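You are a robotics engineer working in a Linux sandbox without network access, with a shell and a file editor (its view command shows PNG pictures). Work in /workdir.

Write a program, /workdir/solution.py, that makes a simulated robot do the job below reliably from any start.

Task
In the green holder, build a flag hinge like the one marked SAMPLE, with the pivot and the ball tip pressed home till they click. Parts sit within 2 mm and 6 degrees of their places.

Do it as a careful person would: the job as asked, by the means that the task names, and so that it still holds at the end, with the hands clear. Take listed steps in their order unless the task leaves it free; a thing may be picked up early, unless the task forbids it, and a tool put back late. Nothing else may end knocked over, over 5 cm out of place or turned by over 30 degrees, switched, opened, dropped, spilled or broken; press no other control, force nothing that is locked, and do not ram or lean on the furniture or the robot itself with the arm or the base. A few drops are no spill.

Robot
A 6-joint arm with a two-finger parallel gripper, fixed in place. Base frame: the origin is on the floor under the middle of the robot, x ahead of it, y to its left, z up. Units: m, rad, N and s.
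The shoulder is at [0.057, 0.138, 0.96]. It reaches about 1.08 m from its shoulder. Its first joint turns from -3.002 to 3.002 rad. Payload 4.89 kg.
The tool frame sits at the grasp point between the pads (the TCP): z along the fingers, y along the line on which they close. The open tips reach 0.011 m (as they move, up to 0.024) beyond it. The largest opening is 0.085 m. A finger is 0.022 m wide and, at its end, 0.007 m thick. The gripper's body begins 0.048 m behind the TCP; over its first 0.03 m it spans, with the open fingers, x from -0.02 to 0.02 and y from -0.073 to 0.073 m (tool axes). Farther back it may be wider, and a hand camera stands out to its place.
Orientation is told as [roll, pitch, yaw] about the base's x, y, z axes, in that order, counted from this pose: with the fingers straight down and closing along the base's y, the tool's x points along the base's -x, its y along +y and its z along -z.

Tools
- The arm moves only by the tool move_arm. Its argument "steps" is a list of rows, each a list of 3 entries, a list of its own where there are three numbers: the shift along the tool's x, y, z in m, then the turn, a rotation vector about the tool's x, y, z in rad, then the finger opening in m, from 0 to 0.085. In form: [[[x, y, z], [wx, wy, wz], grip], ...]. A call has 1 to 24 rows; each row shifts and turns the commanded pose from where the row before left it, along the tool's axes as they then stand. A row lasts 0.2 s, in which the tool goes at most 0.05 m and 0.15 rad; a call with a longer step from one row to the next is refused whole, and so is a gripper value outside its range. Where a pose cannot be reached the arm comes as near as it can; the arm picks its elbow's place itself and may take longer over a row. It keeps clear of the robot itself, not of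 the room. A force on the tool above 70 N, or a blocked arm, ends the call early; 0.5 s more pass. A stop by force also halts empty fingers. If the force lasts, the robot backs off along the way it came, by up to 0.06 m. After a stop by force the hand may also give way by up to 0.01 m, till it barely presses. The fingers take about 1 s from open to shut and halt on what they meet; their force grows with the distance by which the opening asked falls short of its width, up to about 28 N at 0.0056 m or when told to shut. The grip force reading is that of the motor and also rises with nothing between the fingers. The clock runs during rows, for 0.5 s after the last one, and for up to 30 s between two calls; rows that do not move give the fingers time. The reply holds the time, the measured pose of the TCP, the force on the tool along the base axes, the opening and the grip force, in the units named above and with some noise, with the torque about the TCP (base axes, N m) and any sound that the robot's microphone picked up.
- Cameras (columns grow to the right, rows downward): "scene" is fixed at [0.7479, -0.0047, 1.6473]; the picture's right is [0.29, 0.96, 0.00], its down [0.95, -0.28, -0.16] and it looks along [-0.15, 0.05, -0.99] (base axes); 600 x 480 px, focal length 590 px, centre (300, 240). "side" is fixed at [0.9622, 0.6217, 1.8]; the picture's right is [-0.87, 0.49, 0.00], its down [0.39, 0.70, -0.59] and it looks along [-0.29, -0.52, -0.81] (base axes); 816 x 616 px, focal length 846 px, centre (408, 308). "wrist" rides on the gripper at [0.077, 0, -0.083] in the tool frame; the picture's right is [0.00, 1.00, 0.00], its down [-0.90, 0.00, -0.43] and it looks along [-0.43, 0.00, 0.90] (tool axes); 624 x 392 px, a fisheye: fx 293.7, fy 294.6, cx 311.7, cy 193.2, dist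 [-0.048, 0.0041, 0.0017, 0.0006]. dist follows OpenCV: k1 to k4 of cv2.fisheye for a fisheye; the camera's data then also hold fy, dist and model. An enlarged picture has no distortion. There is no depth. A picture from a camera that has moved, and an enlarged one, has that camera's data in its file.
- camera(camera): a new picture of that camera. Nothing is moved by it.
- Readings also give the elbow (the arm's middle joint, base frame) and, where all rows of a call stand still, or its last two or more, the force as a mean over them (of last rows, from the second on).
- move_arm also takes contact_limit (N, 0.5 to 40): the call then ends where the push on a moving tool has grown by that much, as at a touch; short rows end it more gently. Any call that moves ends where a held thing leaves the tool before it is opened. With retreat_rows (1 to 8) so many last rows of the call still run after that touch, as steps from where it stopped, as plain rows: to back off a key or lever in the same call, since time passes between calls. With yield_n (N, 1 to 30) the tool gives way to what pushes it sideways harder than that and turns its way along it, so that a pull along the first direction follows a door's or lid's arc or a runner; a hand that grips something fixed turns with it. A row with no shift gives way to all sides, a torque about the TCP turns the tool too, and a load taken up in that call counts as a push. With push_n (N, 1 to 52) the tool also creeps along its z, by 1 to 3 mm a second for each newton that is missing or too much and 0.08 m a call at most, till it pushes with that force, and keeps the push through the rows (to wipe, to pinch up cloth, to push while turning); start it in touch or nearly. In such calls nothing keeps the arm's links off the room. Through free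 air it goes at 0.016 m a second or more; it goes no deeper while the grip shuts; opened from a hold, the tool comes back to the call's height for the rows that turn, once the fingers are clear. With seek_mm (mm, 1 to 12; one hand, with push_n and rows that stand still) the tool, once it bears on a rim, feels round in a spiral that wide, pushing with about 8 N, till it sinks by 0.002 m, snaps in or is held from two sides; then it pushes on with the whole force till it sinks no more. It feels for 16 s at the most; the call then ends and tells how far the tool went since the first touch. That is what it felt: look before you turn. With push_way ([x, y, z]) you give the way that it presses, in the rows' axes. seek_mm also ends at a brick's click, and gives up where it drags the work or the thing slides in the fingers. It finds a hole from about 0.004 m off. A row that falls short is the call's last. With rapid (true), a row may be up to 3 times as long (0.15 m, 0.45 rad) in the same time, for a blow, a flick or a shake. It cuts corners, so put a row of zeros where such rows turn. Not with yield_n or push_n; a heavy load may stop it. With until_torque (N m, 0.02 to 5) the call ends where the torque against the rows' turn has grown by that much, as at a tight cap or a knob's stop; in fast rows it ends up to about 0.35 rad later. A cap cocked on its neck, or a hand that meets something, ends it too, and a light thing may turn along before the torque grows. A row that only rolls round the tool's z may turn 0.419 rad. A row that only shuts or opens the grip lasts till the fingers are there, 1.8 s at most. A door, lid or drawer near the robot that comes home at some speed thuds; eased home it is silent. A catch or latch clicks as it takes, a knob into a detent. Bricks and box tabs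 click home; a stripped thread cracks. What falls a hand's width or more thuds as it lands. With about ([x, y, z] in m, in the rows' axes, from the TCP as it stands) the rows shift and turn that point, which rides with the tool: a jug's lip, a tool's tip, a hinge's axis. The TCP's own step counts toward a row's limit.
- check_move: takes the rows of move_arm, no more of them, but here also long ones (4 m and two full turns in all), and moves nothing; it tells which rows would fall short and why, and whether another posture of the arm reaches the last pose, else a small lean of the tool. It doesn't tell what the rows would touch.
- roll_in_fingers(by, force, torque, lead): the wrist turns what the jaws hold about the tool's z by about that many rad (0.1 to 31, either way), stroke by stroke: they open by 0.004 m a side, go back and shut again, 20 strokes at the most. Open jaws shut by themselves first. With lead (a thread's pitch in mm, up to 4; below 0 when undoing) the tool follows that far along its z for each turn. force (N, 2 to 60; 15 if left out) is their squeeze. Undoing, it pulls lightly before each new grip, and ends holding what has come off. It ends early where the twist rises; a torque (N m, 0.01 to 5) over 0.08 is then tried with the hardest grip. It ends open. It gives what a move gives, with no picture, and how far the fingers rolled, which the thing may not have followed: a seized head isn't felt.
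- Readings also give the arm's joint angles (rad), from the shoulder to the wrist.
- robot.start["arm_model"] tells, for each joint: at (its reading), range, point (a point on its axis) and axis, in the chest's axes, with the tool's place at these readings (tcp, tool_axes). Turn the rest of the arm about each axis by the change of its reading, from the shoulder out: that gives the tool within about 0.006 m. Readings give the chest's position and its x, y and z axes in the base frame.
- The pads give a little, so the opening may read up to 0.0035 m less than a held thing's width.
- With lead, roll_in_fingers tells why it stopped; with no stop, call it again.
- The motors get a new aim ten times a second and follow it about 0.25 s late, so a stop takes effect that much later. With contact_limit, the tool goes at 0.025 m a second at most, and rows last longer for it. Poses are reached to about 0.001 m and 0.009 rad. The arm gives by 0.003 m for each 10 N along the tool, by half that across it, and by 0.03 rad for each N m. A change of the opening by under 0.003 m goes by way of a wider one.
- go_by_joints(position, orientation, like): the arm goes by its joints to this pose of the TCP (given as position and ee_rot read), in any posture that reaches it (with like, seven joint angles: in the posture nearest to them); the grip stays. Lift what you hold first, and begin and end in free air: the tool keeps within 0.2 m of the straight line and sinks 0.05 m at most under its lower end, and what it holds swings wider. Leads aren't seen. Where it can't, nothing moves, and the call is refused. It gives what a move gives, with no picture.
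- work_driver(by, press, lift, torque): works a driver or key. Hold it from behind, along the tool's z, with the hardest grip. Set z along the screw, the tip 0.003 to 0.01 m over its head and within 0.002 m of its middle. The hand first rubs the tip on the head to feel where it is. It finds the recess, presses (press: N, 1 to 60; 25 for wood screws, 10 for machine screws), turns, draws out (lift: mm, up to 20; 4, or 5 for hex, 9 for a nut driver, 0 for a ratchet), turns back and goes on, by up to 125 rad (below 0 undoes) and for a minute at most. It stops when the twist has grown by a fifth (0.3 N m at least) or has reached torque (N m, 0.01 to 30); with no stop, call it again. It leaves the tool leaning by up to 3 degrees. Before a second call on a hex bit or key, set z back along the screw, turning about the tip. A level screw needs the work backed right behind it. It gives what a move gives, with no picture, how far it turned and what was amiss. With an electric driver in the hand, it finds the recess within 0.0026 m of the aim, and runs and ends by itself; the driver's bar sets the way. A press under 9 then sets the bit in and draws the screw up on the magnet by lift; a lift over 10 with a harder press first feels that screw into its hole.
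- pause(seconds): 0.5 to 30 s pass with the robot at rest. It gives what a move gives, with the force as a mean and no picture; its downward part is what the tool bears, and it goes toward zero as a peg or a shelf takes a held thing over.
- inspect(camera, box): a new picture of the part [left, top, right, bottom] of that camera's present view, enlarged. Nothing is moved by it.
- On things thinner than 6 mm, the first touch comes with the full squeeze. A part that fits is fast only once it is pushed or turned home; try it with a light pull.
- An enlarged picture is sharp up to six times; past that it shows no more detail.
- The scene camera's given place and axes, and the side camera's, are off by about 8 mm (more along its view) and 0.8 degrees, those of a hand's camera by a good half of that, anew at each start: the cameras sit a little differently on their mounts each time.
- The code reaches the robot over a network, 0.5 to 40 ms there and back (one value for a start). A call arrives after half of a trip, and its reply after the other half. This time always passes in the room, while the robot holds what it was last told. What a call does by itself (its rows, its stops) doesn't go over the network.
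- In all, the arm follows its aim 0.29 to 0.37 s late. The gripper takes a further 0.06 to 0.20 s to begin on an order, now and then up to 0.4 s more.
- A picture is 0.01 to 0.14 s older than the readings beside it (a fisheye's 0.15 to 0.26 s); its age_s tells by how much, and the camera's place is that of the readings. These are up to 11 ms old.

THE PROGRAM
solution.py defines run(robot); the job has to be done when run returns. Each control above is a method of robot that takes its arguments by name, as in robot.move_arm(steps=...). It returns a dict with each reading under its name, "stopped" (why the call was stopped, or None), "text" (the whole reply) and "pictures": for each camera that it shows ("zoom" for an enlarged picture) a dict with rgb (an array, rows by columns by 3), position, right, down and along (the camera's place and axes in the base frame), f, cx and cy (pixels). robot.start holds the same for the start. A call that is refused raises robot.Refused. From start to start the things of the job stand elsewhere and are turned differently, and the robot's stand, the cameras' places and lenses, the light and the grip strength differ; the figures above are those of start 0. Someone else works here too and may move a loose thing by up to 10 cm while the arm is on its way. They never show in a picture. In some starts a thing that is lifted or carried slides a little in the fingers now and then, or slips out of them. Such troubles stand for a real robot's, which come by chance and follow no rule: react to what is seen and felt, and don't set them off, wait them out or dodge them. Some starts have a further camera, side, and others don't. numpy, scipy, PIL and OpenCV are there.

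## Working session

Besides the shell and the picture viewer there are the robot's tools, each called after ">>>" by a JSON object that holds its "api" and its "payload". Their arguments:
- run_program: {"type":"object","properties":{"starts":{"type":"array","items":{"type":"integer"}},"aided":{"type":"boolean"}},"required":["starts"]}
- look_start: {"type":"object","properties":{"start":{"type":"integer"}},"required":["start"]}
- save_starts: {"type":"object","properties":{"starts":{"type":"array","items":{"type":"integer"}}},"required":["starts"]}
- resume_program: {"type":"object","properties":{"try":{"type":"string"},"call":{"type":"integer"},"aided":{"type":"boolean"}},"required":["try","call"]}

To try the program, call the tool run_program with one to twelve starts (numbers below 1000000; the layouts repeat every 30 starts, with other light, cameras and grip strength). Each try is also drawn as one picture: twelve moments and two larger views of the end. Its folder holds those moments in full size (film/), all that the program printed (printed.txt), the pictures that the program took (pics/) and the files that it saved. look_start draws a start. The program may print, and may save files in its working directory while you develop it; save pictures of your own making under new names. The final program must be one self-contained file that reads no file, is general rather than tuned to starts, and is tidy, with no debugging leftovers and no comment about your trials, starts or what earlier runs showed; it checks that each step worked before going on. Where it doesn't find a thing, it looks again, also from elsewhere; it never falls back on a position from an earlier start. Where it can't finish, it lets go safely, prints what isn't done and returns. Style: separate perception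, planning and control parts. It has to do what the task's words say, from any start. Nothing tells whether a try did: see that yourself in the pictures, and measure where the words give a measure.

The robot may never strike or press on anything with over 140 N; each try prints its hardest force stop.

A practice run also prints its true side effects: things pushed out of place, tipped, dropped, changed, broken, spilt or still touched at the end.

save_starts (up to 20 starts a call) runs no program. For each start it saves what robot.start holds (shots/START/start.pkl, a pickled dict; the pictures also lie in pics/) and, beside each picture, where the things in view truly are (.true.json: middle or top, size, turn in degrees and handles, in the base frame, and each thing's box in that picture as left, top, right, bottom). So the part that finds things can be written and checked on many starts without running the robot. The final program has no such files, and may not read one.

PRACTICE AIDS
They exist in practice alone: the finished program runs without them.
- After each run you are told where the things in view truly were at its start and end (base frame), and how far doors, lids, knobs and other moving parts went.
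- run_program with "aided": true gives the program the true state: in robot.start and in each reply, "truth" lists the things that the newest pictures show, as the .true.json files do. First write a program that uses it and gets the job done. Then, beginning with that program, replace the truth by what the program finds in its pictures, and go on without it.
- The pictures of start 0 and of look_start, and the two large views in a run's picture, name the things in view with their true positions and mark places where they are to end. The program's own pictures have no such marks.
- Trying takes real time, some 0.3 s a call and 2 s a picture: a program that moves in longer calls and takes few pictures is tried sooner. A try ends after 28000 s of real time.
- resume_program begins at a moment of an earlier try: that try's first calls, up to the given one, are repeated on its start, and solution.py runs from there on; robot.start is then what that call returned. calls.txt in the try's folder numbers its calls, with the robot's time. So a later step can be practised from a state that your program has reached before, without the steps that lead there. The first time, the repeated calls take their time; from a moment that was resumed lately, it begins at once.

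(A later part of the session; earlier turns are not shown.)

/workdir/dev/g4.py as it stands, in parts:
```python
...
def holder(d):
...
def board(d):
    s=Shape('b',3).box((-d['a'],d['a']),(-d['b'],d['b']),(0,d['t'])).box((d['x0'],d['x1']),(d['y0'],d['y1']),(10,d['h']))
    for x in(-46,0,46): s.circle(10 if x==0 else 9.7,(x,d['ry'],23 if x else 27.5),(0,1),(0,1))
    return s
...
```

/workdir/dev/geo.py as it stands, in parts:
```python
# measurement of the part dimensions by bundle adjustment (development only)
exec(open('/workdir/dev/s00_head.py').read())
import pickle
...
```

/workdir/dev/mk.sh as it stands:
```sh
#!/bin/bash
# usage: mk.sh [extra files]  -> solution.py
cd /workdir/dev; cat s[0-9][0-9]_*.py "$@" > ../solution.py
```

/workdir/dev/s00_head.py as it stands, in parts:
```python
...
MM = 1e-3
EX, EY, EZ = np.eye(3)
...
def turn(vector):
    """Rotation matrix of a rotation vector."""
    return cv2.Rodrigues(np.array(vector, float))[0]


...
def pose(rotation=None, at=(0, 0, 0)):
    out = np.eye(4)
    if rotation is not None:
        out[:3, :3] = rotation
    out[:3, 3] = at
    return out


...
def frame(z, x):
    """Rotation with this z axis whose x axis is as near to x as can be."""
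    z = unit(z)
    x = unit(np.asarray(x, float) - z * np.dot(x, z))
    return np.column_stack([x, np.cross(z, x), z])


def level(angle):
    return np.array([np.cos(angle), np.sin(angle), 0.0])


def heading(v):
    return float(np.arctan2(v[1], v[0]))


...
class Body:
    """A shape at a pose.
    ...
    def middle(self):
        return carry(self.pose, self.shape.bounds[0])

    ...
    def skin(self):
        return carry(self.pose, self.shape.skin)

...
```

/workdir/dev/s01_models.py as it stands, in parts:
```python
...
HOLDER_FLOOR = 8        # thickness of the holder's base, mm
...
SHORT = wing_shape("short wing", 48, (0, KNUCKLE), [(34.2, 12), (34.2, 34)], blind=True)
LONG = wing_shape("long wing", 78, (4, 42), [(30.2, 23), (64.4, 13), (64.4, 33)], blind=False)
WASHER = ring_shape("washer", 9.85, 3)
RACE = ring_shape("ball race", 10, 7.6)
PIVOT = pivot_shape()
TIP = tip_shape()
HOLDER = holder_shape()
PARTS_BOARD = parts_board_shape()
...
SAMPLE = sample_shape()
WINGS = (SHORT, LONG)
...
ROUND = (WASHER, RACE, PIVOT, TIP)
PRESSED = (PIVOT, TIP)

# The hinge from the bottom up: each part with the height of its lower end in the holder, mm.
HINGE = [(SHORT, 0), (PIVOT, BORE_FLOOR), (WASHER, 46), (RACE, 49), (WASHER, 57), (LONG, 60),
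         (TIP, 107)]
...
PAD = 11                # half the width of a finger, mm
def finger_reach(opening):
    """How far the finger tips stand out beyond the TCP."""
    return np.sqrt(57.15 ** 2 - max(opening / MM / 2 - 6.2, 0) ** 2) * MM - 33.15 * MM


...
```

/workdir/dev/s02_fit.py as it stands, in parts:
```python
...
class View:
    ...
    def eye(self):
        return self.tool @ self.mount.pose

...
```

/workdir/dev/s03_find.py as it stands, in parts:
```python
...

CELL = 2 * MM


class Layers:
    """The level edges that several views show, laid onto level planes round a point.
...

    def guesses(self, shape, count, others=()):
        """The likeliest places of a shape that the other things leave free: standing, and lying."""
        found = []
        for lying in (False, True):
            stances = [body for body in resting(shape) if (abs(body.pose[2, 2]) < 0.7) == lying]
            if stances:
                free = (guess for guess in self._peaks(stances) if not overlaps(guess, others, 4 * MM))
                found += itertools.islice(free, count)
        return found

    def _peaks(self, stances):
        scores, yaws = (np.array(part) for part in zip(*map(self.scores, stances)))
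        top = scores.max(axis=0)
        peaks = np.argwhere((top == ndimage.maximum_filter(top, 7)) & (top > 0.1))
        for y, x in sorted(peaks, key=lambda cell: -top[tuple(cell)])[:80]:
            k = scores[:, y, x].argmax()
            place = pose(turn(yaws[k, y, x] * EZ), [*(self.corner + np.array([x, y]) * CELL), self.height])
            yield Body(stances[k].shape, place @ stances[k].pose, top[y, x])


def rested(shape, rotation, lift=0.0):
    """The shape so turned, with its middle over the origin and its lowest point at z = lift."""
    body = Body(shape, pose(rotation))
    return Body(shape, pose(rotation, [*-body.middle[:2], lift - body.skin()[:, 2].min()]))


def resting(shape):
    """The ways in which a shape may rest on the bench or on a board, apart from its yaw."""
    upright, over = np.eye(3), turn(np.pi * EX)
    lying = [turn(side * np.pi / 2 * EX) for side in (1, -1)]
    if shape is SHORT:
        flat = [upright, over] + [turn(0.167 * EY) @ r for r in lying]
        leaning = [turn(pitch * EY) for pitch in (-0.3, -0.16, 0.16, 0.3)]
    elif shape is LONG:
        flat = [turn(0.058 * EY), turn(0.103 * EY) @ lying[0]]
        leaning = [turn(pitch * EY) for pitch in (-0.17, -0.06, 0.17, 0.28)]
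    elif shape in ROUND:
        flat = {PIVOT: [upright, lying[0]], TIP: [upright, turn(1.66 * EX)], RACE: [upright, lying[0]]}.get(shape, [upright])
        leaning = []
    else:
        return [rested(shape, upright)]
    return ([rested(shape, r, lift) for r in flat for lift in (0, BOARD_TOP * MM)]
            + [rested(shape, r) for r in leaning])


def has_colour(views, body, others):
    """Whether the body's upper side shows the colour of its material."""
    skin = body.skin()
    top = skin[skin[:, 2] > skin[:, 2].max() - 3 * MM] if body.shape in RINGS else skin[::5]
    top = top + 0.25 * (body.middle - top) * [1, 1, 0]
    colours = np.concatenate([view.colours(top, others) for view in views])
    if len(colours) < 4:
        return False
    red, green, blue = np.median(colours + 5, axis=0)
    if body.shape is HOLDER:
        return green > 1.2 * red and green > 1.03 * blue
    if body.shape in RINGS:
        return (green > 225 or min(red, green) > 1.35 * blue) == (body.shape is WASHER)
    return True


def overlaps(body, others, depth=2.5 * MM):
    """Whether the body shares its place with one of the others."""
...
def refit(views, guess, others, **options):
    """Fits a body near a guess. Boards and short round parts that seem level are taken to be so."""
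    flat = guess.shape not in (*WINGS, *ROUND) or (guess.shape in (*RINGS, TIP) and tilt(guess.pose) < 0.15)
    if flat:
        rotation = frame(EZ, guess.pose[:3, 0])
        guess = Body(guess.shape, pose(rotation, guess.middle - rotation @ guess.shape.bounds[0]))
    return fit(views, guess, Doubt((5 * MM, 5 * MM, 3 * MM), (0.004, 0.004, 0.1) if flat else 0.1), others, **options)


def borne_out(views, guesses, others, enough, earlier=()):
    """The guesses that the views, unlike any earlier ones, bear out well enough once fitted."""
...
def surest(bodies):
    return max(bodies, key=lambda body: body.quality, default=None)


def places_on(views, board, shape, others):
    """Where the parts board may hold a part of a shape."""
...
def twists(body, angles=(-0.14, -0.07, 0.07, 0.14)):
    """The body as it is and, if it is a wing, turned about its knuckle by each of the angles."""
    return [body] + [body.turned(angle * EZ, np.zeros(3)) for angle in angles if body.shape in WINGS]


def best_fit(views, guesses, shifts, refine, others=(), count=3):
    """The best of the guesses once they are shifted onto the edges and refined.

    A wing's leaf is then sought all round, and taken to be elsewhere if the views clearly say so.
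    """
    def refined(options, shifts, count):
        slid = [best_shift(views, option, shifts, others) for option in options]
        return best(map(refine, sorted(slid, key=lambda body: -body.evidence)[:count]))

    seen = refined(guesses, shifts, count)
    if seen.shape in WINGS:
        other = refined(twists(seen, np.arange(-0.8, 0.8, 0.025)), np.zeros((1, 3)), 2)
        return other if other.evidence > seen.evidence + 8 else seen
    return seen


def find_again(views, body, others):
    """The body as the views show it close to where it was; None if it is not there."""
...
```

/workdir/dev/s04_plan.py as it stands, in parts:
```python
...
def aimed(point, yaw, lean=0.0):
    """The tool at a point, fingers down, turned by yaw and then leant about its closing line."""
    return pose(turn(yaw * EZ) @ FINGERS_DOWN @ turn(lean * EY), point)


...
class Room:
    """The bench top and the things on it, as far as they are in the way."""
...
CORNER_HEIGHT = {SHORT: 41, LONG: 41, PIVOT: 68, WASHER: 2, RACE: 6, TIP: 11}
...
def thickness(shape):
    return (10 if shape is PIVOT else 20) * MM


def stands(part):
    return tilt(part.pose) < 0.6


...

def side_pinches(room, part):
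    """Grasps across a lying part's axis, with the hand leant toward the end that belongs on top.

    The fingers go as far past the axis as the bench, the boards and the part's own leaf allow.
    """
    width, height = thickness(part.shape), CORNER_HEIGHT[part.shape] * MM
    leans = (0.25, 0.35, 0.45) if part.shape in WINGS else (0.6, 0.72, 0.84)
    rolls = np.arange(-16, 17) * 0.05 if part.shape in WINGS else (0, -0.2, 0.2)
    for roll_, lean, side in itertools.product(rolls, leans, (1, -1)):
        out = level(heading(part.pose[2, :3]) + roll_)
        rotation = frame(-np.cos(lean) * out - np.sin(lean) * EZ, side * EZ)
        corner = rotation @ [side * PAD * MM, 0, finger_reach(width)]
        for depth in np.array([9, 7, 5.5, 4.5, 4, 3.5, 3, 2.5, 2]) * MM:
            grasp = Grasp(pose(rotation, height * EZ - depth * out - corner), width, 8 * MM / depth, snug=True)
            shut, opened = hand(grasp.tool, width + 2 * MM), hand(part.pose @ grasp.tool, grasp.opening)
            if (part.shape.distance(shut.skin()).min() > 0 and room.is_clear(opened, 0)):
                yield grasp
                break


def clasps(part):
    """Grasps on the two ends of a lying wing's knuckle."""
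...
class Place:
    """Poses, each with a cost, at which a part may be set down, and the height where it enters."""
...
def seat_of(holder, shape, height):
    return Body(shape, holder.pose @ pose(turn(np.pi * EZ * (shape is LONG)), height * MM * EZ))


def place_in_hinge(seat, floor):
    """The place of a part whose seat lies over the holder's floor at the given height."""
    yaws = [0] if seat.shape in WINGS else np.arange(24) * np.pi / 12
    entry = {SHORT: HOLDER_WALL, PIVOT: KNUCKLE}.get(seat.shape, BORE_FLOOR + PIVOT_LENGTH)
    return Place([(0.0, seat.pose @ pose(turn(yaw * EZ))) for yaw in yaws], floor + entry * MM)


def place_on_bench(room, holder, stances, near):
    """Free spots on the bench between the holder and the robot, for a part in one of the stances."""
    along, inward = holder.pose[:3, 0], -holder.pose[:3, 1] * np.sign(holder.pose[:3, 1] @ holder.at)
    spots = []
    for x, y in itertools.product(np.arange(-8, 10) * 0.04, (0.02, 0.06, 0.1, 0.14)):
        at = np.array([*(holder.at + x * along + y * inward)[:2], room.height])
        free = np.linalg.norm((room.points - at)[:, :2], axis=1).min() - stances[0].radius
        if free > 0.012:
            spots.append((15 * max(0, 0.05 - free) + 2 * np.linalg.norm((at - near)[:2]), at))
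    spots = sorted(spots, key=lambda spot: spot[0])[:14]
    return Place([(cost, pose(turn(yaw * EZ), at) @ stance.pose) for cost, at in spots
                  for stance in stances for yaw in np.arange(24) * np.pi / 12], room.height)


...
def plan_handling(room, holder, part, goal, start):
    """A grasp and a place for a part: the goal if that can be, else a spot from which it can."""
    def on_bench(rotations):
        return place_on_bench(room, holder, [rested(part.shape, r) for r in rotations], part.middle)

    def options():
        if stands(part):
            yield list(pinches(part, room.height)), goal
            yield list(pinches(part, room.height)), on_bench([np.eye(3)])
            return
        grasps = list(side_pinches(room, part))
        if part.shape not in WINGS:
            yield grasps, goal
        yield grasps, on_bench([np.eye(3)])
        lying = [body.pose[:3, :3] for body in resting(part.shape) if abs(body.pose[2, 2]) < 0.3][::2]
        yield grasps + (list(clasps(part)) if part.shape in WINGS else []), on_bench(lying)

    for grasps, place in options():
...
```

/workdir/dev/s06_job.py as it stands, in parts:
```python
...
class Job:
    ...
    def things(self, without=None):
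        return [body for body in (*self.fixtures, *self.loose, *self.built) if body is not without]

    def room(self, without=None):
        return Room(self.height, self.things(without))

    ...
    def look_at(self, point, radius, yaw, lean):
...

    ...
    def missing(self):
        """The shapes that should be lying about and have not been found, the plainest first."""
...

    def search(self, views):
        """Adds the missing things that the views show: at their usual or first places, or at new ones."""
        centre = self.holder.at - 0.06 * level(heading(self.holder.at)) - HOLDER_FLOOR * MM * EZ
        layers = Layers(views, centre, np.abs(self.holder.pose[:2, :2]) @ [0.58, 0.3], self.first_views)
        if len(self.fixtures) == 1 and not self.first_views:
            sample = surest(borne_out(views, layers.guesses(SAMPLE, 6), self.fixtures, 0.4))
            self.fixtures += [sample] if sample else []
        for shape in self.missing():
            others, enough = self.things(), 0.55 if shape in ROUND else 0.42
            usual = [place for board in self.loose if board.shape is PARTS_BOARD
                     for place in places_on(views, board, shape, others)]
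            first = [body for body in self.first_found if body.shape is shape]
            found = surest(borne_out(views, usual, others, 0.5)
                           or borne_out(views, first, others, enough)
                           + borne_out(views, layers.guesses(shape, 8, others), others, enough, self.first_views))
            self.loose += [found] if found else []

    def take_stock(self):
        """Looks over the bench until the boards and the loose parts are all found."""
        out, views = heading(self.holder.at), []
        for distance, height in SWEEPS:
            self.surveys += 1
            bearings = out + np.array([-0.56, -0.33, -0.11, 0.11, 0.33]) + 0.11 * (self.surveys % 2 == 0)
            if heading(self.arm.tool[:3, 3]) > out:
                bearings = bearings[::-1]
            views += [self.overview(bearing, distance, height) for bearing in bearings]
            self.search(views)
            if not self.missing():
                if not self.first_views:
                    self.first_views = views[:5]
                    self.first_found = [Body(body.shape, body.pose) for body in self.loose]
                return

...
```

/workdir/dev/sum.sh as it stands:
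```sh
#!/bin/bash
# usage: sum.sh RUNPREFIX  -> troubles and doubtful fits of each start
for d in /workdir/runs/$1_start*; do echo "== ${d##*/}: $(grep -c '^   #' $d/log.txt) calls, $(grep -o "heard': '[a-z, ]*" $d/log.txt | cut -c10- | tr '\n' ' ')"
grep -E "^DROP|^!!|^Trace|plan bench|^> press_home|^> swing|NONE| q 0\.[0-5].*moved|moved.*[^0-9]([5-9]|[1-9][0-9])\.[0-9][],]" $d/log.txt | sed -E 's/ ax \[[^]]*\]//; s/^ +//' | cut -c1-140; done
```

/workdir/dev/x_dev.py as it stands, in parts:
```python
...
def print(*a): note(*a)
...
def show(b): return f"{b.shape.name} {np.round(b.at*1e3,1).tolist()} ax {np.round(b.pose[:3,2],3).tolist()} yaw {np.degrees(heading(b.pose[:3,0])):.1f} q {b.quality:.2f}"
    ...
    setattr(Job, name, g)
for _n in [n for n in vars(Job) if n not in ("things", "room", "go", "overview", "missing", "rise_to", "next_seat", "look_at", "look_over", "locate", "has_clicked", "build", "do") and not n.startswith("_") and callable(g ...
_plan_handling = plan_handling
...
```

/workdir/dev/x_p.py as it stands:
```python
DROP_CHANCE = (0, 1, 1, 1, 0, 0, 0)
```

View /workdir/pics/a.png

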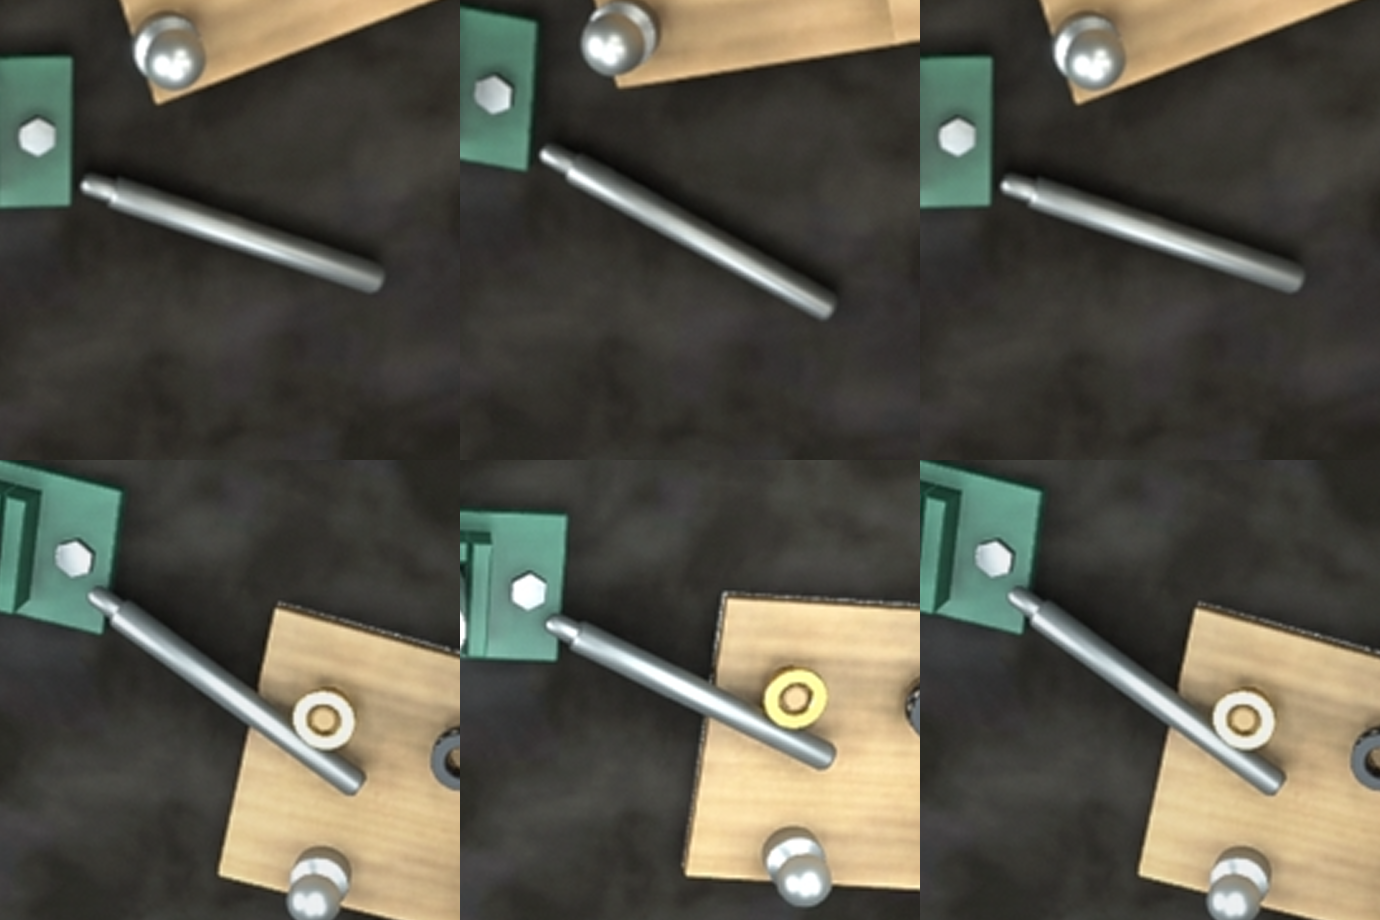

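```bash
cd /workdir/dev; python - <<'E'
s=open('s03_find.py').read()
i=s.index("    def guesses(self"); j=s.index("def rested")
s=s[:i]+'''    def guesses(self, shape, count, others=()):
        """The likeliest places of a shape that the other things leave free: standing, and lying."""
        found = []
        for lying in (False, True):
            stances = [body for body in resting(shape) if (abs(body.pose[2, 2]) < 0.7) == lying]
            if stances:
                found += first_free(self._peaks(stances), count, others)
        return found

    def poses(self, shape, count, others):
        """The likeliest poses of a part that may lie or lean in any way."""
        found = []
        for stance in resting(shape) + leaning(shape):
            scores, yaws = self.scores(stance)
            found.append(self._placed(stance, scores, yaws, *np.unravel_index(scores.argmax(), scores.shape)))
        return first_free(sorted(found, key=lambda body: -body.quality), count, others)

    def _peaks(self, stances):
        scores, yaws = (np.array(part) for part in zip(*map(self.scores, stances)))
        top = scores.max(axis=0)
        peaks = np.argwhere((top == ndimage.maximum_filter(top, 7)) & (top > 0.1))
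        for y, x in sorted(peaks, key=lambda cell: -top[tuple(cell)])[:80]:
            k = scores[:, y, x].argmax()
            yield self._placed(stances[k], scores[k], yaws[k], y, x)

    def _placed(self, stance, scores, yaws, y, x):
        place = pose(turn(yaws[y, x] * EZ), [*(self.corner + np.array([x, y]) * CELL), self.height])
        return Body(stance.shape, place @ stance.pose, scores[y, x])


def first_free(guesses, count, others):
    """The first few guesses that are clear of the other things and, if parts, within reach."""
    free = (guess for guess in guesses if not overlaps(guess, others, 4 * MM)
            and (guess.shape not in PARTS or np.hypot(*guess.middle[:2]) < REACH))
    return list(itertools.islice(free, count))


'''+s[j:]
s=s.replace("CELL = 2 * MM\n","CELL = 2 * MM\nREACH = 1.03            # how far from the robot a part can be taken from the bench\n")
s=s.replace("leaning = [turn(pitch","slanted = [turn(pitch").replace("        leaning = []","        slanted = []").replace("for r in leaning])","for r in slanted])")
s=s.replace('''def has_colour(''','''def leaning(shape):
    """A part in stances of all kinds, with its lowest point on the bench or on a board."""
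    stances = []
    for polar in np.arange(0.25, 3.0 if shape in (SHORT, PIVOT, TIP) else 1.7, 0.25):
        count = round(22 * np.sin(polar)) if shape in WINGS else 1
        for spin in np.arange(count) * 2 * np.pi / count:
            stances += [rested(shape, turn(polar * EX) @ turn(spin * EZ), lift) for lift in (0, 8 * MM)]
    return stances


def has_colour(''')
s=s.replace('''def best_fit(''','''def lookalikes(body):
    """Poses in which most of a wing's or the pivot's outline stays where it is."""
    if body.shape is PIVOT:
        return [Body(PIVOT, body.pose @ pose(None, slide * MM * EZ)) for slide in np.arange(-20, 20, 0.8)]
    return twists(body, np.arange(-0.8, 0.8, 0.025))


def best_fit(''')
s=s.replace('''    A wing's leaf is then sought all round, and taken to be elsewhere if the views clearly say so.
''','''    A pose that looks much the same is taken instead if the views clearly speak for it.
''')
s=s.replace('''    if seen.shape in WINGS:
        other = refined(twists(seen, np.arange(-0.8, 0.8, 0.025)), np.zeros((1, 3)), 2)
''','''    if seen.shape in (*WINGS, PIVOT):
        other = refined(lookalikes(seen), np.zeros((1, 3)), 2)
''')
s=s.replace("guess.shape not in (*WINGS, *ROUND)","guess.shape not in PARTS")
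open('s03_find.py','w').write(s)
s=open('s00_head.py').read()
print('PRESSED' in s)
for f in ('s00_head.py','s01_models.py'):
    s=open(f).read(); s=s.replace("PRESSED = (PIVOT, TIP)\n","PRESSED = (PIVOT, TIP)\nPARTS = (*WINGS, *ROUND)\n"); open(f,'w').write(s)

s=open('s06_job.py').read()
i=s.index("    def search(self"); j=s.index("    def take_stock")
s=s[:i]+'''    def look_closer(self, hint):
        """The part that is near a hint, in whatever pose close views from three sides show it."""
        centre, half, others = np.array([*hint.middle[:2], self.height]), hint.radius + 0.035, self.things()
        views = [self.look_at(hint.middle, half, heading(centre) + side, -0.1) for side in (-0.9, 0, 0.9)]
        guesses = Layers(views, centre, half, self.first_views).poses(hint.shape, 12, others)
        found = surest(borne_out(views, guesses, others, 0.35, self.first_views))
        return found and find_again(views, found, others)

    def find(self, shape, views, layers):
        """A missing thing: at its usual place, at its first one, or wherever else it shows."""
        others, enough = self.things(), 0.55 if shape in ROUND else 0.42
        usual = [place for board in self.loose if board.shape is PARTS_BOARD
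                 for place in places_on(views, board, shape, others)]
        found = surest(borne_out(views, usual, others, 0.5))
        if found:
            return found
        first = [body for body in self.first_found if body.shape is shape]
        guesses = layers.guesses(shape, 8, others)
        found = surest(borne_out(views, first, others, enough + 0.1)
                       + borne_out(views, guesses, others, 0.7 if first and shape in PARTS else enough, self.first_views))
        for hint in sorted(guesses, key=lambda guess: -guess.quality)[:2 * (shape in PARTS)]:
            found = found or self.look_closer(hint)
        return found

    def search(self, views):
        """Adds the missing things that the views show."""
        centre = self.holder.at - 0.06 * level(heading(self.holder.at)) - HOLDER_FLOOR * MM * EZ
        layers = Layers(views, centre, np.abs(self.holder.pose[:2, :2]) @ [0.58, 0.3], self.first_views)
        if len(self.fixtures) == 1 and not self.first_views:
            sample = surest(borne_out(views, layers.guesses(SAMPLE, 6), self.fixtures, 0.4))
            self.fixtures += [sample] if sample else []
        for shape in self.missing():
            found = self.find(shape, views, layers)
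            self.loose += [found] if found else []

'''+s[j:]
open('s06_job.py','w').write(s)

s=open('s04_plan.py').read()
s=s.replace('''def side_pinches(room, part):
    """Grasps across a lying part's axis, with the hand leant toward the end that belongs on top.

    The fingers go as far past the axis as the bench, the boards and the part's own leaf allow.
    """
    width, height = thickness(part.shape), CORNER_HEIGHT[part.shape] * MM
    leans = (0.25, 0.35, 0.45) if part.shape in WINGS else (0.6, 0.72, 0.84)
    rolls = np.arange(-16, 17) * 0.05 if part.shape in WINGS else (0, -0.2, 0.2)
    for roll_, lean, side in itertools.product(rolls, leans, (1, -1)):
        out = level(heading(part.pose[2, :3]) + roll_)
        rotation = frame(-np.cos(lean) * out - np.sin(lean) * EZ, side * EZ)
        corner = rotation @ [side * PAD * MM, 0, finger_reach(width)]
''','''def side_pinches(room, part, leans, heights):
    """Grasps across a lying part's axis, with the hand leant toward the end that belongs on top.

    The fingers go as far past the axis as the bench, the boards and the part's own leaf allow.
    """
    width = thickness(part.shape)
    rolls = np.arange(-16, 17) * 0.05 if part.shape in WINGS else (0, -0.2, 0.2, -0.45, 0.45)
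    for roll_, lean, height, side in itertools.product(rolls, leans, np.array(heights) * MM, (1, -1)):
        out = level(heading(part.pose[2, :3]) + roll_)
        rotation = frame(-np.cos(lean) * out - np.sin(lean) * EZ, side * EZ)
        corner = rotation @ [side * np.sign(lean) * PAD * MM, 0, finger_reach(width)]
''')
s=s.replace('''        grasps = list(side_pinches(room, part))
        if part.shape not in WINGS:
            yield grasps, goal
        yield grasps, on_bench([np.eye(3)])
        lying = [body.pose[:3, :3] for body in resting(part.shape) if abs(body.pose[2, 2]) < 0.3][::2]
        yield grasps + (list(clasps(part)) if part.shape in WINGS else []), on_bench(lying)
''','''        leans = (0.25, 0.35, 0.45) if part.shape in WINGS else (0.6, 0.72, 0.84)
        grasps = list(side_pinches(room, part, leans, [CORNER_HEIGHT[part.shape]]))
        yield grasps, on_bench([np.eye(3)]) if part.shape in WINGS else goal
        length = part.shape.skin[:, 2].max() / MM
        grasps += side_pinches(room, part, (0, -0.3, 0.3), length * np.array([0.5, 0.3, 0.7]))
        grasps += clasps(part) if part.shape in WINGS else []
        yield grasps, on_bench([body.pose[:3, :3] for body in resting(part.shape) if not stands(body)][::2])
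''')
s=s.replace('''    return Place([(cost, pose(turn(yaw * EZ), at) @ stance.pose) for cost, at in spots
                  for stance in stances for yaw in np.arange(24) * np.pi / 12], room.height)
''','''    poses = [(cost, pose(turn(yaw * EZ), at) @ stance.pose) for cost, at in spots
             for stance in stances for yaw in np.arange(24) * np.pi / 12]
    return Place([(cost, p) for cost, p in poses if p[2, 2] > 0.9 or p[:3, 2] @ inward > 0.7], room.height)
''')
s=s.replace('''    """Free spots on the bench between the holder and the robot, for a part in one of the stances."""''','''    """Free spots on the bench between the holder and the robot, for a part in one of the stances.

    A lying part is to point at the robot with its upper end, as it can then be stood up.
    """''')
open('s04_plan.py','w').write(s)
s=open('x_dev.py').read()
s=s.replace('"overview", "missing",','"overview", "missing", "find",')
open('x_dev.py','w').write(s)
E
cat > /tmp/a.py <<'E'
exec(open('/workdir/dev/lib.py').read())
for sh in PARTS: print(sh.name,len(resting(sh)),len(leaning(sh)),[np.round(b.pose[2,:3],2) for b in resting(sh) if not stands(b)][::2])
# graspability of lying parts all round
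H=Body(HOLDER,pose(turn(-np.pi/2*EZ),[.86,.035,.758]))
for sh,k in ((PIVOT,1),(TIP,6),(RACE,3),(WASHER,2),(SHORT,0),(LONG,5)):
    built=[seat_of(H,*h) for h in HINGE[:k]]; room=Room(.75,[H,*built,Body(SAMPLE,H.pose@pose(None,[.124,.123,-.008]))]); goal=place_in_hinge(seat_of(H,*HINGE[k]),.758)
    st=[b for b in resting(sh) if abs(b.pose[2,2])<.3] or resting(sh); out=[]; t=time.time()
    for at in ((.72,.2,.75),(.9,.2,.75)):
        for yaw in np.arange(6)*np.pi/3+.1:
            part=Body(sh,pose(turn(yaw*EZ),at)@st[0].pose)
            try:
                g,p=plan_handling(room,H,part,goal,aimed((.75,0,1.1),0)); out.append('G' if p is goal else 'S' if p.poses[0][1][2,2]>.9 else 'L')
            except Trouble: out.append('-')
        out.append(' ')
    print(sh.name,''.join(out),round((time.time()-t)/12,1))
E
python /tmp/a.py
```

```text
False
short wing 12 346 [array([ 0.,  0., -1.]), array([-0.17,  0.99,  0.  ]), array([-0.17, -0.99,  0.  ])]
long wing 8 186 [array([-0.1 ,  0.99,  0.  ])]
washer 2 12 []
ball race 4 12 [array([0., 1., 0.])]
pivot 4 22 [array([0., 1., 0.])]
ball tip 4 22 [array([ 0.  ,  1.  , -0.09])]
pivot GGGGGG GLLGGG  1.2
ball tip GGGGGG LLLGGG  1.8
ball race GGGGGG GLLGGG  0.7
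washer GGGGGG GGGGGG  1.5
short wing SSSSSS SSLLSS  3.6
long wing SSSSSS SSLLSS  4.3
```

```bash
cd /workdir/dev; python - <<'E'
s=open('s04_plan.py').read()
s=s.replace('''        yield grasps, on_bench([body.pose[:3, :3] for body in resting(part.shape) if not stands(body)][::2])
''','''        lying = [body.pose[:3, :3] for body in resting(part.shape) if abs(body.pose[2, 2]) < 0.3][::2]
        yield grasps, on_bench(lying or [np.eye(3)])
''')
open('s04_plan.py','w').write(s)
E
echo "DROP_CHANCE = (1, 0, 0, 0, 0, 1, 1)" > x_p.py; ./mk.sh x_dev.py x_p.py x_drop.py; cd ..; python -c "import solution"
```

```text
(no output)
```

>>> {"api": "run_program", "payload": {"starts": [10,13,14,15]}}

```text
start 10: the program ran to its end; ended at 1820 s after 688 calls; force stops 0; side effects: fl short was dropped, not set down; fl long was dropped, not set down; picture: runs/018_start10/film.png
truly, at the start (base frame, m): short hinge wing middle [0.734, -0.032, 0.773], turned -108.0 degrees; brass washer middle [0.875, 0.388, 0.771], turned -107.0 degrees; black ball race middle [0.862, 0.344, 0.774], turned -107.0 degrees; brass washer middle [0.848, 0.3, 0.771], turned -107.0 degrees; long hinge wing middle [0.746, 0.091, 0.772], turned 159.0 degrees; stepped pivot middle [0.919, 0.363, 0.812], turned -107.0 degrees; ball tip middle [0.909, 0.315, 0.775], turned -170.0 degrees
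truly, at the end (base frame, m): short hinge wing middle [0.91, 0.116, 0.781], turned -90.0 degrees; brass washer middle [0.91, 0.135, 0.816], turned -103.0 degrees; black ball race middle [0.91, 0.135, 0.811], turned -92.0 degrees; brass washer middle [0.91, 0.135, 0.805], turned -117.0 degrees; long hinge wing middle [0.91, 0.169, 0.841], turned 90.0 degrees; stepped pivot middle [0.91, 0.135, 0.823], turned -120.0 degrees; ball tip middle [0.95, 0.342, 0.759], turned -62.0 degrees; parts board middle [0.883, 0.338, 0.772], turned -107.0 degrees; raking hook middle [1.29, 0.279, 0.937], turned -87.0 degrees; parts board middle [0.87, -0.055, 0.768], turned -90.0 degrees
Not done: fitting the ball tip

start 13: the program ran to its end; ended at 806 s after 302 calls; force stops 0; side effects: fl long was dropped, not set down; fl short was dropped, not set down; picture: runs/018_start13/film.png
truly, at the start (base frame, m): short hinge wing middle [0.823, -0.071, 0.783], turned 66.0 degrees; brass washer middle [0.798, 0.265, 0.771], turned -88.0 degrees; black ball race middle [0.799, 0.219, 0.774], turned -88.0 degrees; brass washer middle [0.801, 0.173, 0.771], turned -88.0 degrees; long hinge wing middle [0.962, -0.125, 0.772], turned 84.0 degrees; stepped pivot middle [0.847, 0.256, 0.812], turned -88.0 degrees; ball tip middle [0.849, 0.191, 0.775], turned -88.0 degrees; parts board middle [0.848, -0.039, 0.768], turned -97.0 degrees
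truly, at the end (base frame, m): short hinge wing middle [0.96, 0.066, 0.781], turned -91.0 degrees; brass washer middle [0.96, 0.086, 0.816], turned -104.0 degrees; black ball race middle [0.96, 0.085, 0.811], turned -121.0 degrees; brass washer middle [0.96, 0.085, 0.805], turned -73.0 degrees; long hinge wing middle [0.976, 0.017, 0.783], turned 116.0 degrees; stepped pivot middle [0.96, 0.085, 0.823], turned -57.0 degrees; ball tip middle [0.849, 0.191, 0.775], turned -88.0 degrees; parts board middle [0.848, -0.039, 0.768], turned -97.0 degrees; parts board middle [0.821, 0.22, 0.772], turned -88.0 degrees; press ram middle [1.24, -0.29, 1.031], slid to -0.0 (shut 0.0, open 0.086)
truly, parts that move: press ram slides from 0 (shut) to 86 (open) mm: -0 at the start, -0 to -0 on the way, -0 at the end
Not done: fitting the long wing, ball tip

start 14: the program ran to its end; ended at 1115 s after 469 calls; force stops 0; side effects: none; picture: runs/018_start14/film.png
truly, at the start (base frame, m): short hinge wing middle [0.856, -0.356, 0.779], turned 44.0 degrees; brass washer middle [0.862, 0.129, 0.771], turned -100.0 degrees; black ball race middle [0.854, 0.084, 0.774], turned -100.0 degrees; brass washer middle [0.846, 0.039, 0.771], turned -100.0 degrees; long hinge wing middle [0.81, -0.118, 0.772], turned -164.0 degrees; stepped pivot middle [0.909, 0.11, 0.812], turned -100.0 degrees; ball tip middle [0.897, 0.046, 0.775], turned -100.0 degrees; parts board middle [0.878, -0.279, 0.768], turned -113.0 degrees
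truly, at the end (base frame, m): short hinge wing middle [0.91, -0.084, 0.781], turned -90.0 degrees; brass washer middle [0.91, -0.065, 0.805], turned -89.0 degrees; black ball race middle [0.909, -0.065, 0.811], turned -109.0 degrees; brass washer middle [0.909, -0.065, 0.816], turned -109.0 degrees; long hinge wing middle [0.909, -0.031, 0.84], turned 90.0 degrees; stepped pivot middle [0.91, -0.065, 0.823], turned -117.0 degrees; ball tip middle [0.91, -0.065, 0.88], turned 4.0 degrees; parts board middle [0.876, 0.08, 0.772], turned -100.0 degrees; parts board middle [0.879, -0.281, 0.768], turned -112.0 degrees; raking hook middle [1.29, 0.079, 0.937], turned -87.0 degrees
truly, parts that move: press ram slides from 0 (shut) to 86 (open) mm: -0 at the start, -0 to -0 on the way, -0 at the end; hinge's free leaf turns from 178 (shut) to 0 (open) degrees: -0 at the start, -0 to -0 on the way, -0 at the end
The hinge is built.

start 15: the program ran to its end; ended at 803 s after 193 calls; force stops 0; side effects: fl short on the floor; picture: runs/018_start15/film.png
truly, at the start (base frame, m): short hinge wing middle [0.626, -0.029, 0.783], turned 1.0 degrees; brass washer middle [0.685, 0.267, 0.771], turned -61.0 degrees; black ball race middle [0.707, 0.226, 0.774], turned -61.0 degrees; brass washer middle [0.729, 0.186, 0.771], turned -61.0 degrees; long hinge wing middle [0.748, -0.15, 0.772], turned 28.0 degrees; stepped pivot middle [0.733, 0.281, 0.812], turned -61.0 degrees; ball tip middle [0.764, 0.224, 0.775], turned -61.0 degrees
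truly, at the end (base frame, m): short hinge wing middle [0.541, 0.022, 0.007], turned 38.0 degrees; brass washer middle [0.685, 0.267, 0.771], turned -61.0 degrees; black ball race middle [0.707, 0.226, 0.774], turned -61.0 degrees; brass washer middle [0.729, 0.186, 0.771], turned -61.0 degrees; long hinge wing middle [0.748, -0.15, 0.772], turned 28.0 degrees; stepped pivot middle [0.733, 0.281, 0.812], turned -61.0 degrees; ball tip middle [0.764, 0.224, 0.775], turned -61.0 degrees; parts board middle [0.665, -0.014, 0.768], turned -106.0 degrees; parts board middle [0.726, 0.237, 0.772], turned -61.0 degrees
truly, parts that move: hinge's free leaf turns from 178 (shut) to 0 (open) degrees: -0 at the start, -0 to -0 on the way, -0 at the end
Not done: fitting the short wing, pivot, washer, ball race, washer, long wing, ball tip
```

```bash
cd /workdir; ls; ls dev; cat mk.sh dev/mk.sh 2>/dev/null; wc -l dev/s0*.py; dev/sum.sh 018
```

```text
dev
pics
runs
shots
solution.py
start0
base.py
g1.py
g2.py
g3.py
g4.py
g5.py
g6.py
geo.py
lg.sh
lib.py
mk.sh
mount0.pkl
off.py
old_job.txt
s00_head.py
s01_models.py
s02_fit.py
s03_find.py
s04_plan.py
s05_arm.py
s06_job.py
sum.sh
t1.py
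t10.py
t11.py
t1b.py
t1c.py
t2.py
t3.py
t4.py
t5.py
t6.py
t7.py
t8.py
t9.py
v.py
x_dev.py
x_drop.py
x_e1.py
x_e2.py
x_e3.py
x_p.py
x_survey.py
x_t1.py
#!/bin/bash
# usage: mk.sh [extra files]  -> solution.py
cd /workdir/dev; cat s[0-9][0-9]_*.py "$@" > ../solution.py
  292 dev/s00_head.py
  132 dev/s01_models.py
  282 dev/s02_fit.py
  340 dev/s03_find.py
  356 dev/s04_plan.py
  119 dev/s05_arm.py
  425 dev/s06_job.py
 1946 total
== 018_start10: 688 calls, thud thud thud thud snap thud thud thud 
DROP 0 row 9 of 14 [0.882 0.11  0.926]
!! dropped for a test
find_over [16, 17] NONE short wing [913.9, 138.4, 761.9] yaw -90.9 q 0.26 moved [4.1, 3.5, 3.2] 24deg
plan bench cost 0.30 snug False tool z [0.14, -0.26, -0.96] y [-0.88, -0.47, 0.0] 20.2s
plan bench cost 2.29 snug True tool z [0.53, 0.09, -0.85] y [-0.66, 0.66, -0.34] 3.6s
plan bench cost 3.20 snug True tool z [0.5, 0.12, -0.86] y [-0.67, 0.68, -0.3] 3.4s
!! the arm was stopped on its way: stopped in row 15: the held thing left the tool; the commanded pose is now the measured one
find_over [37, 38] NONE short wing [913.8, 136.9, 761.2] yaw -92.1 q 0.27 moved [3.9, 2.0, 2.6] 24deg
plan bench cost 0.00 snug False tool z [0.03, 0.01, -1.0] y [0.96, 0.27, 0.03] 7.9s
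plan bench cost 2.29 snug True tool z [0.53, -0.09, -0.85] y [0.66, 0.66, 0.34] 3.7s
plan bench cost 2.67 snug True tool z [0.5, -0.11, -0.86] y [0.67, 0.69, 0.3] 2.5s
!! the arm was stopped on its way: stopped in row 24: the held thing left the tool; the commanded pose is now the measured one
find_over [52, 53] NONE short wing [913.9, 138.2, 761.8] yaw -91.2 q 0.28 moved [4.0, 3.3, 3.2] 24deg
plan bench cost 2.67 snug True tool z [0.24, -0.29, -0.93] y [0.03, 0.95, -0.3] 2.9s
plan bench cost 3.20 snug True tool z [0.24, -0.29, -0.92] y [0.03, 0.95, -0.3] 3.7s
!! the arm was stopped on its way: stopped in row 16: the held thing left the tool; the commanded pose is now the measured one
find_over [69, 70] NONE short wing [903.2, 139.6, 760.5] yaw -88.3 q 0.21 moved [-6.7, 4.7, 1.9] 9deg
plan bench cost 1.14 snug True tool z [0.0, 0.44, -0.9] y [-1.0, 0.0, 0.0] 10.6s
find_again [79]  ball race [861.6, 351.6, 768.6] yaw -107.2 q 0.83 moved [-0.4, 7.7, -2.0] 0deg
plan bench cost 1.45 snug True tool z [0.09, 0.35, -0.93] y [-1.0, 0.0, -0.1] 8.8s
find_again [89]  ball race [861.8, 344.5, 768.9] yaw -107.0 q 0.98 moved [0.2, -7.1, -1.7] 0deg
DROP 5 row 8 of 17 [0.821 0.097 0.934]
!! dropped for a test
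find_over [117, 118] NONE long wing [906.4, 132.8, 818.2] yaw 94.4 q 0.13 moved [-3.4, -2.2, -0.4] 21deg
plan bench cost 3.20 snug True tool z [-0.08, -0.36, -0.93] y [0.42, -0.86, 0.3] 6.5s
plan bench cost 3.20 snug True tool z [-0.1, -0.37, -0.92] y [0.42, -0.86, 0.3] 3.6s
!! the arm was stopped on its way: stopped in row 24: the held thing left the tool; the commanded pose is now the measured one
find_over [127, 128] NONE long wing [906.5, 132.9, 818.2] yaw 94.1 q 0.14 moved [-3.4, -2.2, -0.5] 21deg
plan bench cost 0.00 snug False tool z [0.01, 0.01, -1.0] y [0.73, 0.69, 0.02] 8.6s
plan bench cost 2.67 snug True tool z [0.01, -0.47, -0.88] y [0.66, 0.66, -0.34] 3.7s
plan bench cost 3.20 snug True tool z [0.05, -0.44, -0.9] y [0.68, 0.67, -0.3] 2.8s
DROP 6 row 3 of 10 [0.901 0.337 0.909]
!! dropped for a test
find_over [151, 152] NONE ball tip [910.2, 135.3, 863.2] yaw -83.9 q 0.25 moved [0.4, 0.2, -2.5] 7deg
!! the arm was stopped on its way: stopped in row 15: the held thing left the tool; the commanded pose is now the measured one
find_over [164, 165] NONE ball tip [910.2, 135.4, 863.5] yaw -85.3 q 0.22 moved [0.3, 0.3, -2.2] 9deg
!! there is no way to take hold of the ball tip
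find_over [185, 186] NONE ball tip [910.0, 135.4, 862.9] yaw -83.4 q 0.22 moved [0.2, 0.3, -2.8] 7deg
!! there is no way to take hold of the ball tip
== 018_start13: 302 calls, thud snap 
DROP 0 row 19 of 33 [0.897 0.024 0.924]
!! dropped for a test
find_over [16, 17] NONE short wing [962.9, 86.4, 763.1] yaw -88.7 q 0.24 moved [2.6, 1.7, 6.0] 22deg
plan bench cost 2.00 snug True tool z [-0.1, -0.41, -0.91] y [0.74, 0.58, -0.34] 6.8s
plan bench cost 2.67 snug True tool z [0.06, -0.51, -0.86] y [0.75, 0.59, -0.3] 4.3s
find_again [58, 59] NONE long wing [957.7, -160.3, 747.5] yaw 83.7 q 0.44 moved [-0.6, -1.7, 0.9] 2deg
!! the long wing is not where it was
find_over [60, 61] NONE long wing [954.3, 88.3, 818.5] yaw 90.6 q 0.16 moved [-5.9, 3.4, 1.5] 20deg
DROP 5 row 7 of 12 [ 0.957 -0.057  0.938]
!! dropped for a test
find_over [70, 71] NONE long wing [960.6, 85.2, 817.1] yaw 124.6 q 0.13 moved [0.4, 0.3, 0.0] 34deg
!! there is no way to take hold of the long wing
find_over [80, 81] NONE long wing [956.1, 79.0, 814.2] yaw 91.1 q 0.19 moved [-4.0, -5.9, -2.9] 19deg
!! there is no way to take hold of the long wing
== 018_start14: 469 calls, snap thud snap 
find_again [13]  short wing [844.0, -361.9, 751.5] yaw 43.7 q 0.84 moved [-3.5, 5.3, -0.7] 8deg
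DROP 0 row 9 of 32 [ 0.856 -0.311  0.927]
!! dropped for a test
find_over [16, 17] NONE short wing [913.8, -65.6, 762.1] yaw -91.8 q 0.25 moved [4.1, -0.0, 4.7] 24deg
plan bench cost 3.20 snug True tool z [0.37, -0.49, -0.79] y [0.87, -0.12, 0.48] 5.3s
plan bench cost 0.00 snug False tool z [-0.0, -0.01, -1.0] y [0.14, 0.99, -0.01] 10.1s
plan bench cost 2.29 snug True tool z [0.41, 0.06, -0.91] y [0.66, 0.66, 0.34] 4.0s
plan bench cost 2.67 snug True tool z [0.38, 0.03, -0.92] y [0.66, 0.69, 0.3] 3.3s
!! the arm was stopped on its way: stopped in row 1: the held thing left the tool; the commanded pose is now the measured one
find_over [40, 41] NONE pivot [902.0, -68.8, 774.0] yaw -90.0 q 0.24 moved [-7.7, -3.3, 4.6] 13deg
DROP 5 row 3 of 21 [ 0.841 -0.109  0.924]
!! dropped for a test
find_over [74, 75] NONE long wing [910.0, -65.6, 816.8] yaw 135.1 q 0.15 moved [0.3, -0.2, -0.6] 45deg
DROP 6 row 4 of 8 [0.897 0.046 0.905]
!! dropped for a test
find_over [90, 91] NONE ball tip [909.5, -65.2, 853.2] yaw -83.8 q 0.45 moved [-0.2, 0.1, -11.2] 6deg
plan bench cost 2.00 snug True tool z [0.17, 0.23, -0.96] y [-0.17, 0.96, 0.2] 5.2s
plan bench cost 2.29 snug True tool z [0.18, 0.23, -0.96] y [-0.18, 0.96, 0.2] 5.0s
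!! the arm was stopped on its way: stopped in row 9: the held thing left the tool; the commanded pose is now the measured one
find_over [107, 108] NONE ball tip [909.3, -65.2, 853.8] yaw -83.1 q 0.45 moved [-0.4, 0.1, -10.6] 7deg
== 018_start15: 193 calls, thud, thud, thud thud 
DROP 0 row 3 of 23 [ 0.608 -0.029  0.926]
!! dropped for a test
find_over [16, 17] NONE short wing [813.4, 136.1, 763.7] yaw -90.6 q 0.26 moved [3.7, 1.5, 5.8] 25deg
!! the short wing was not found
find_over [51, 52] NONE short wing [813.3, 134.6, 763.4] yaw -91.5 q 0.27 moved [3.5, -0.1, 5.5] 25deg
!! the short wing was not found
```

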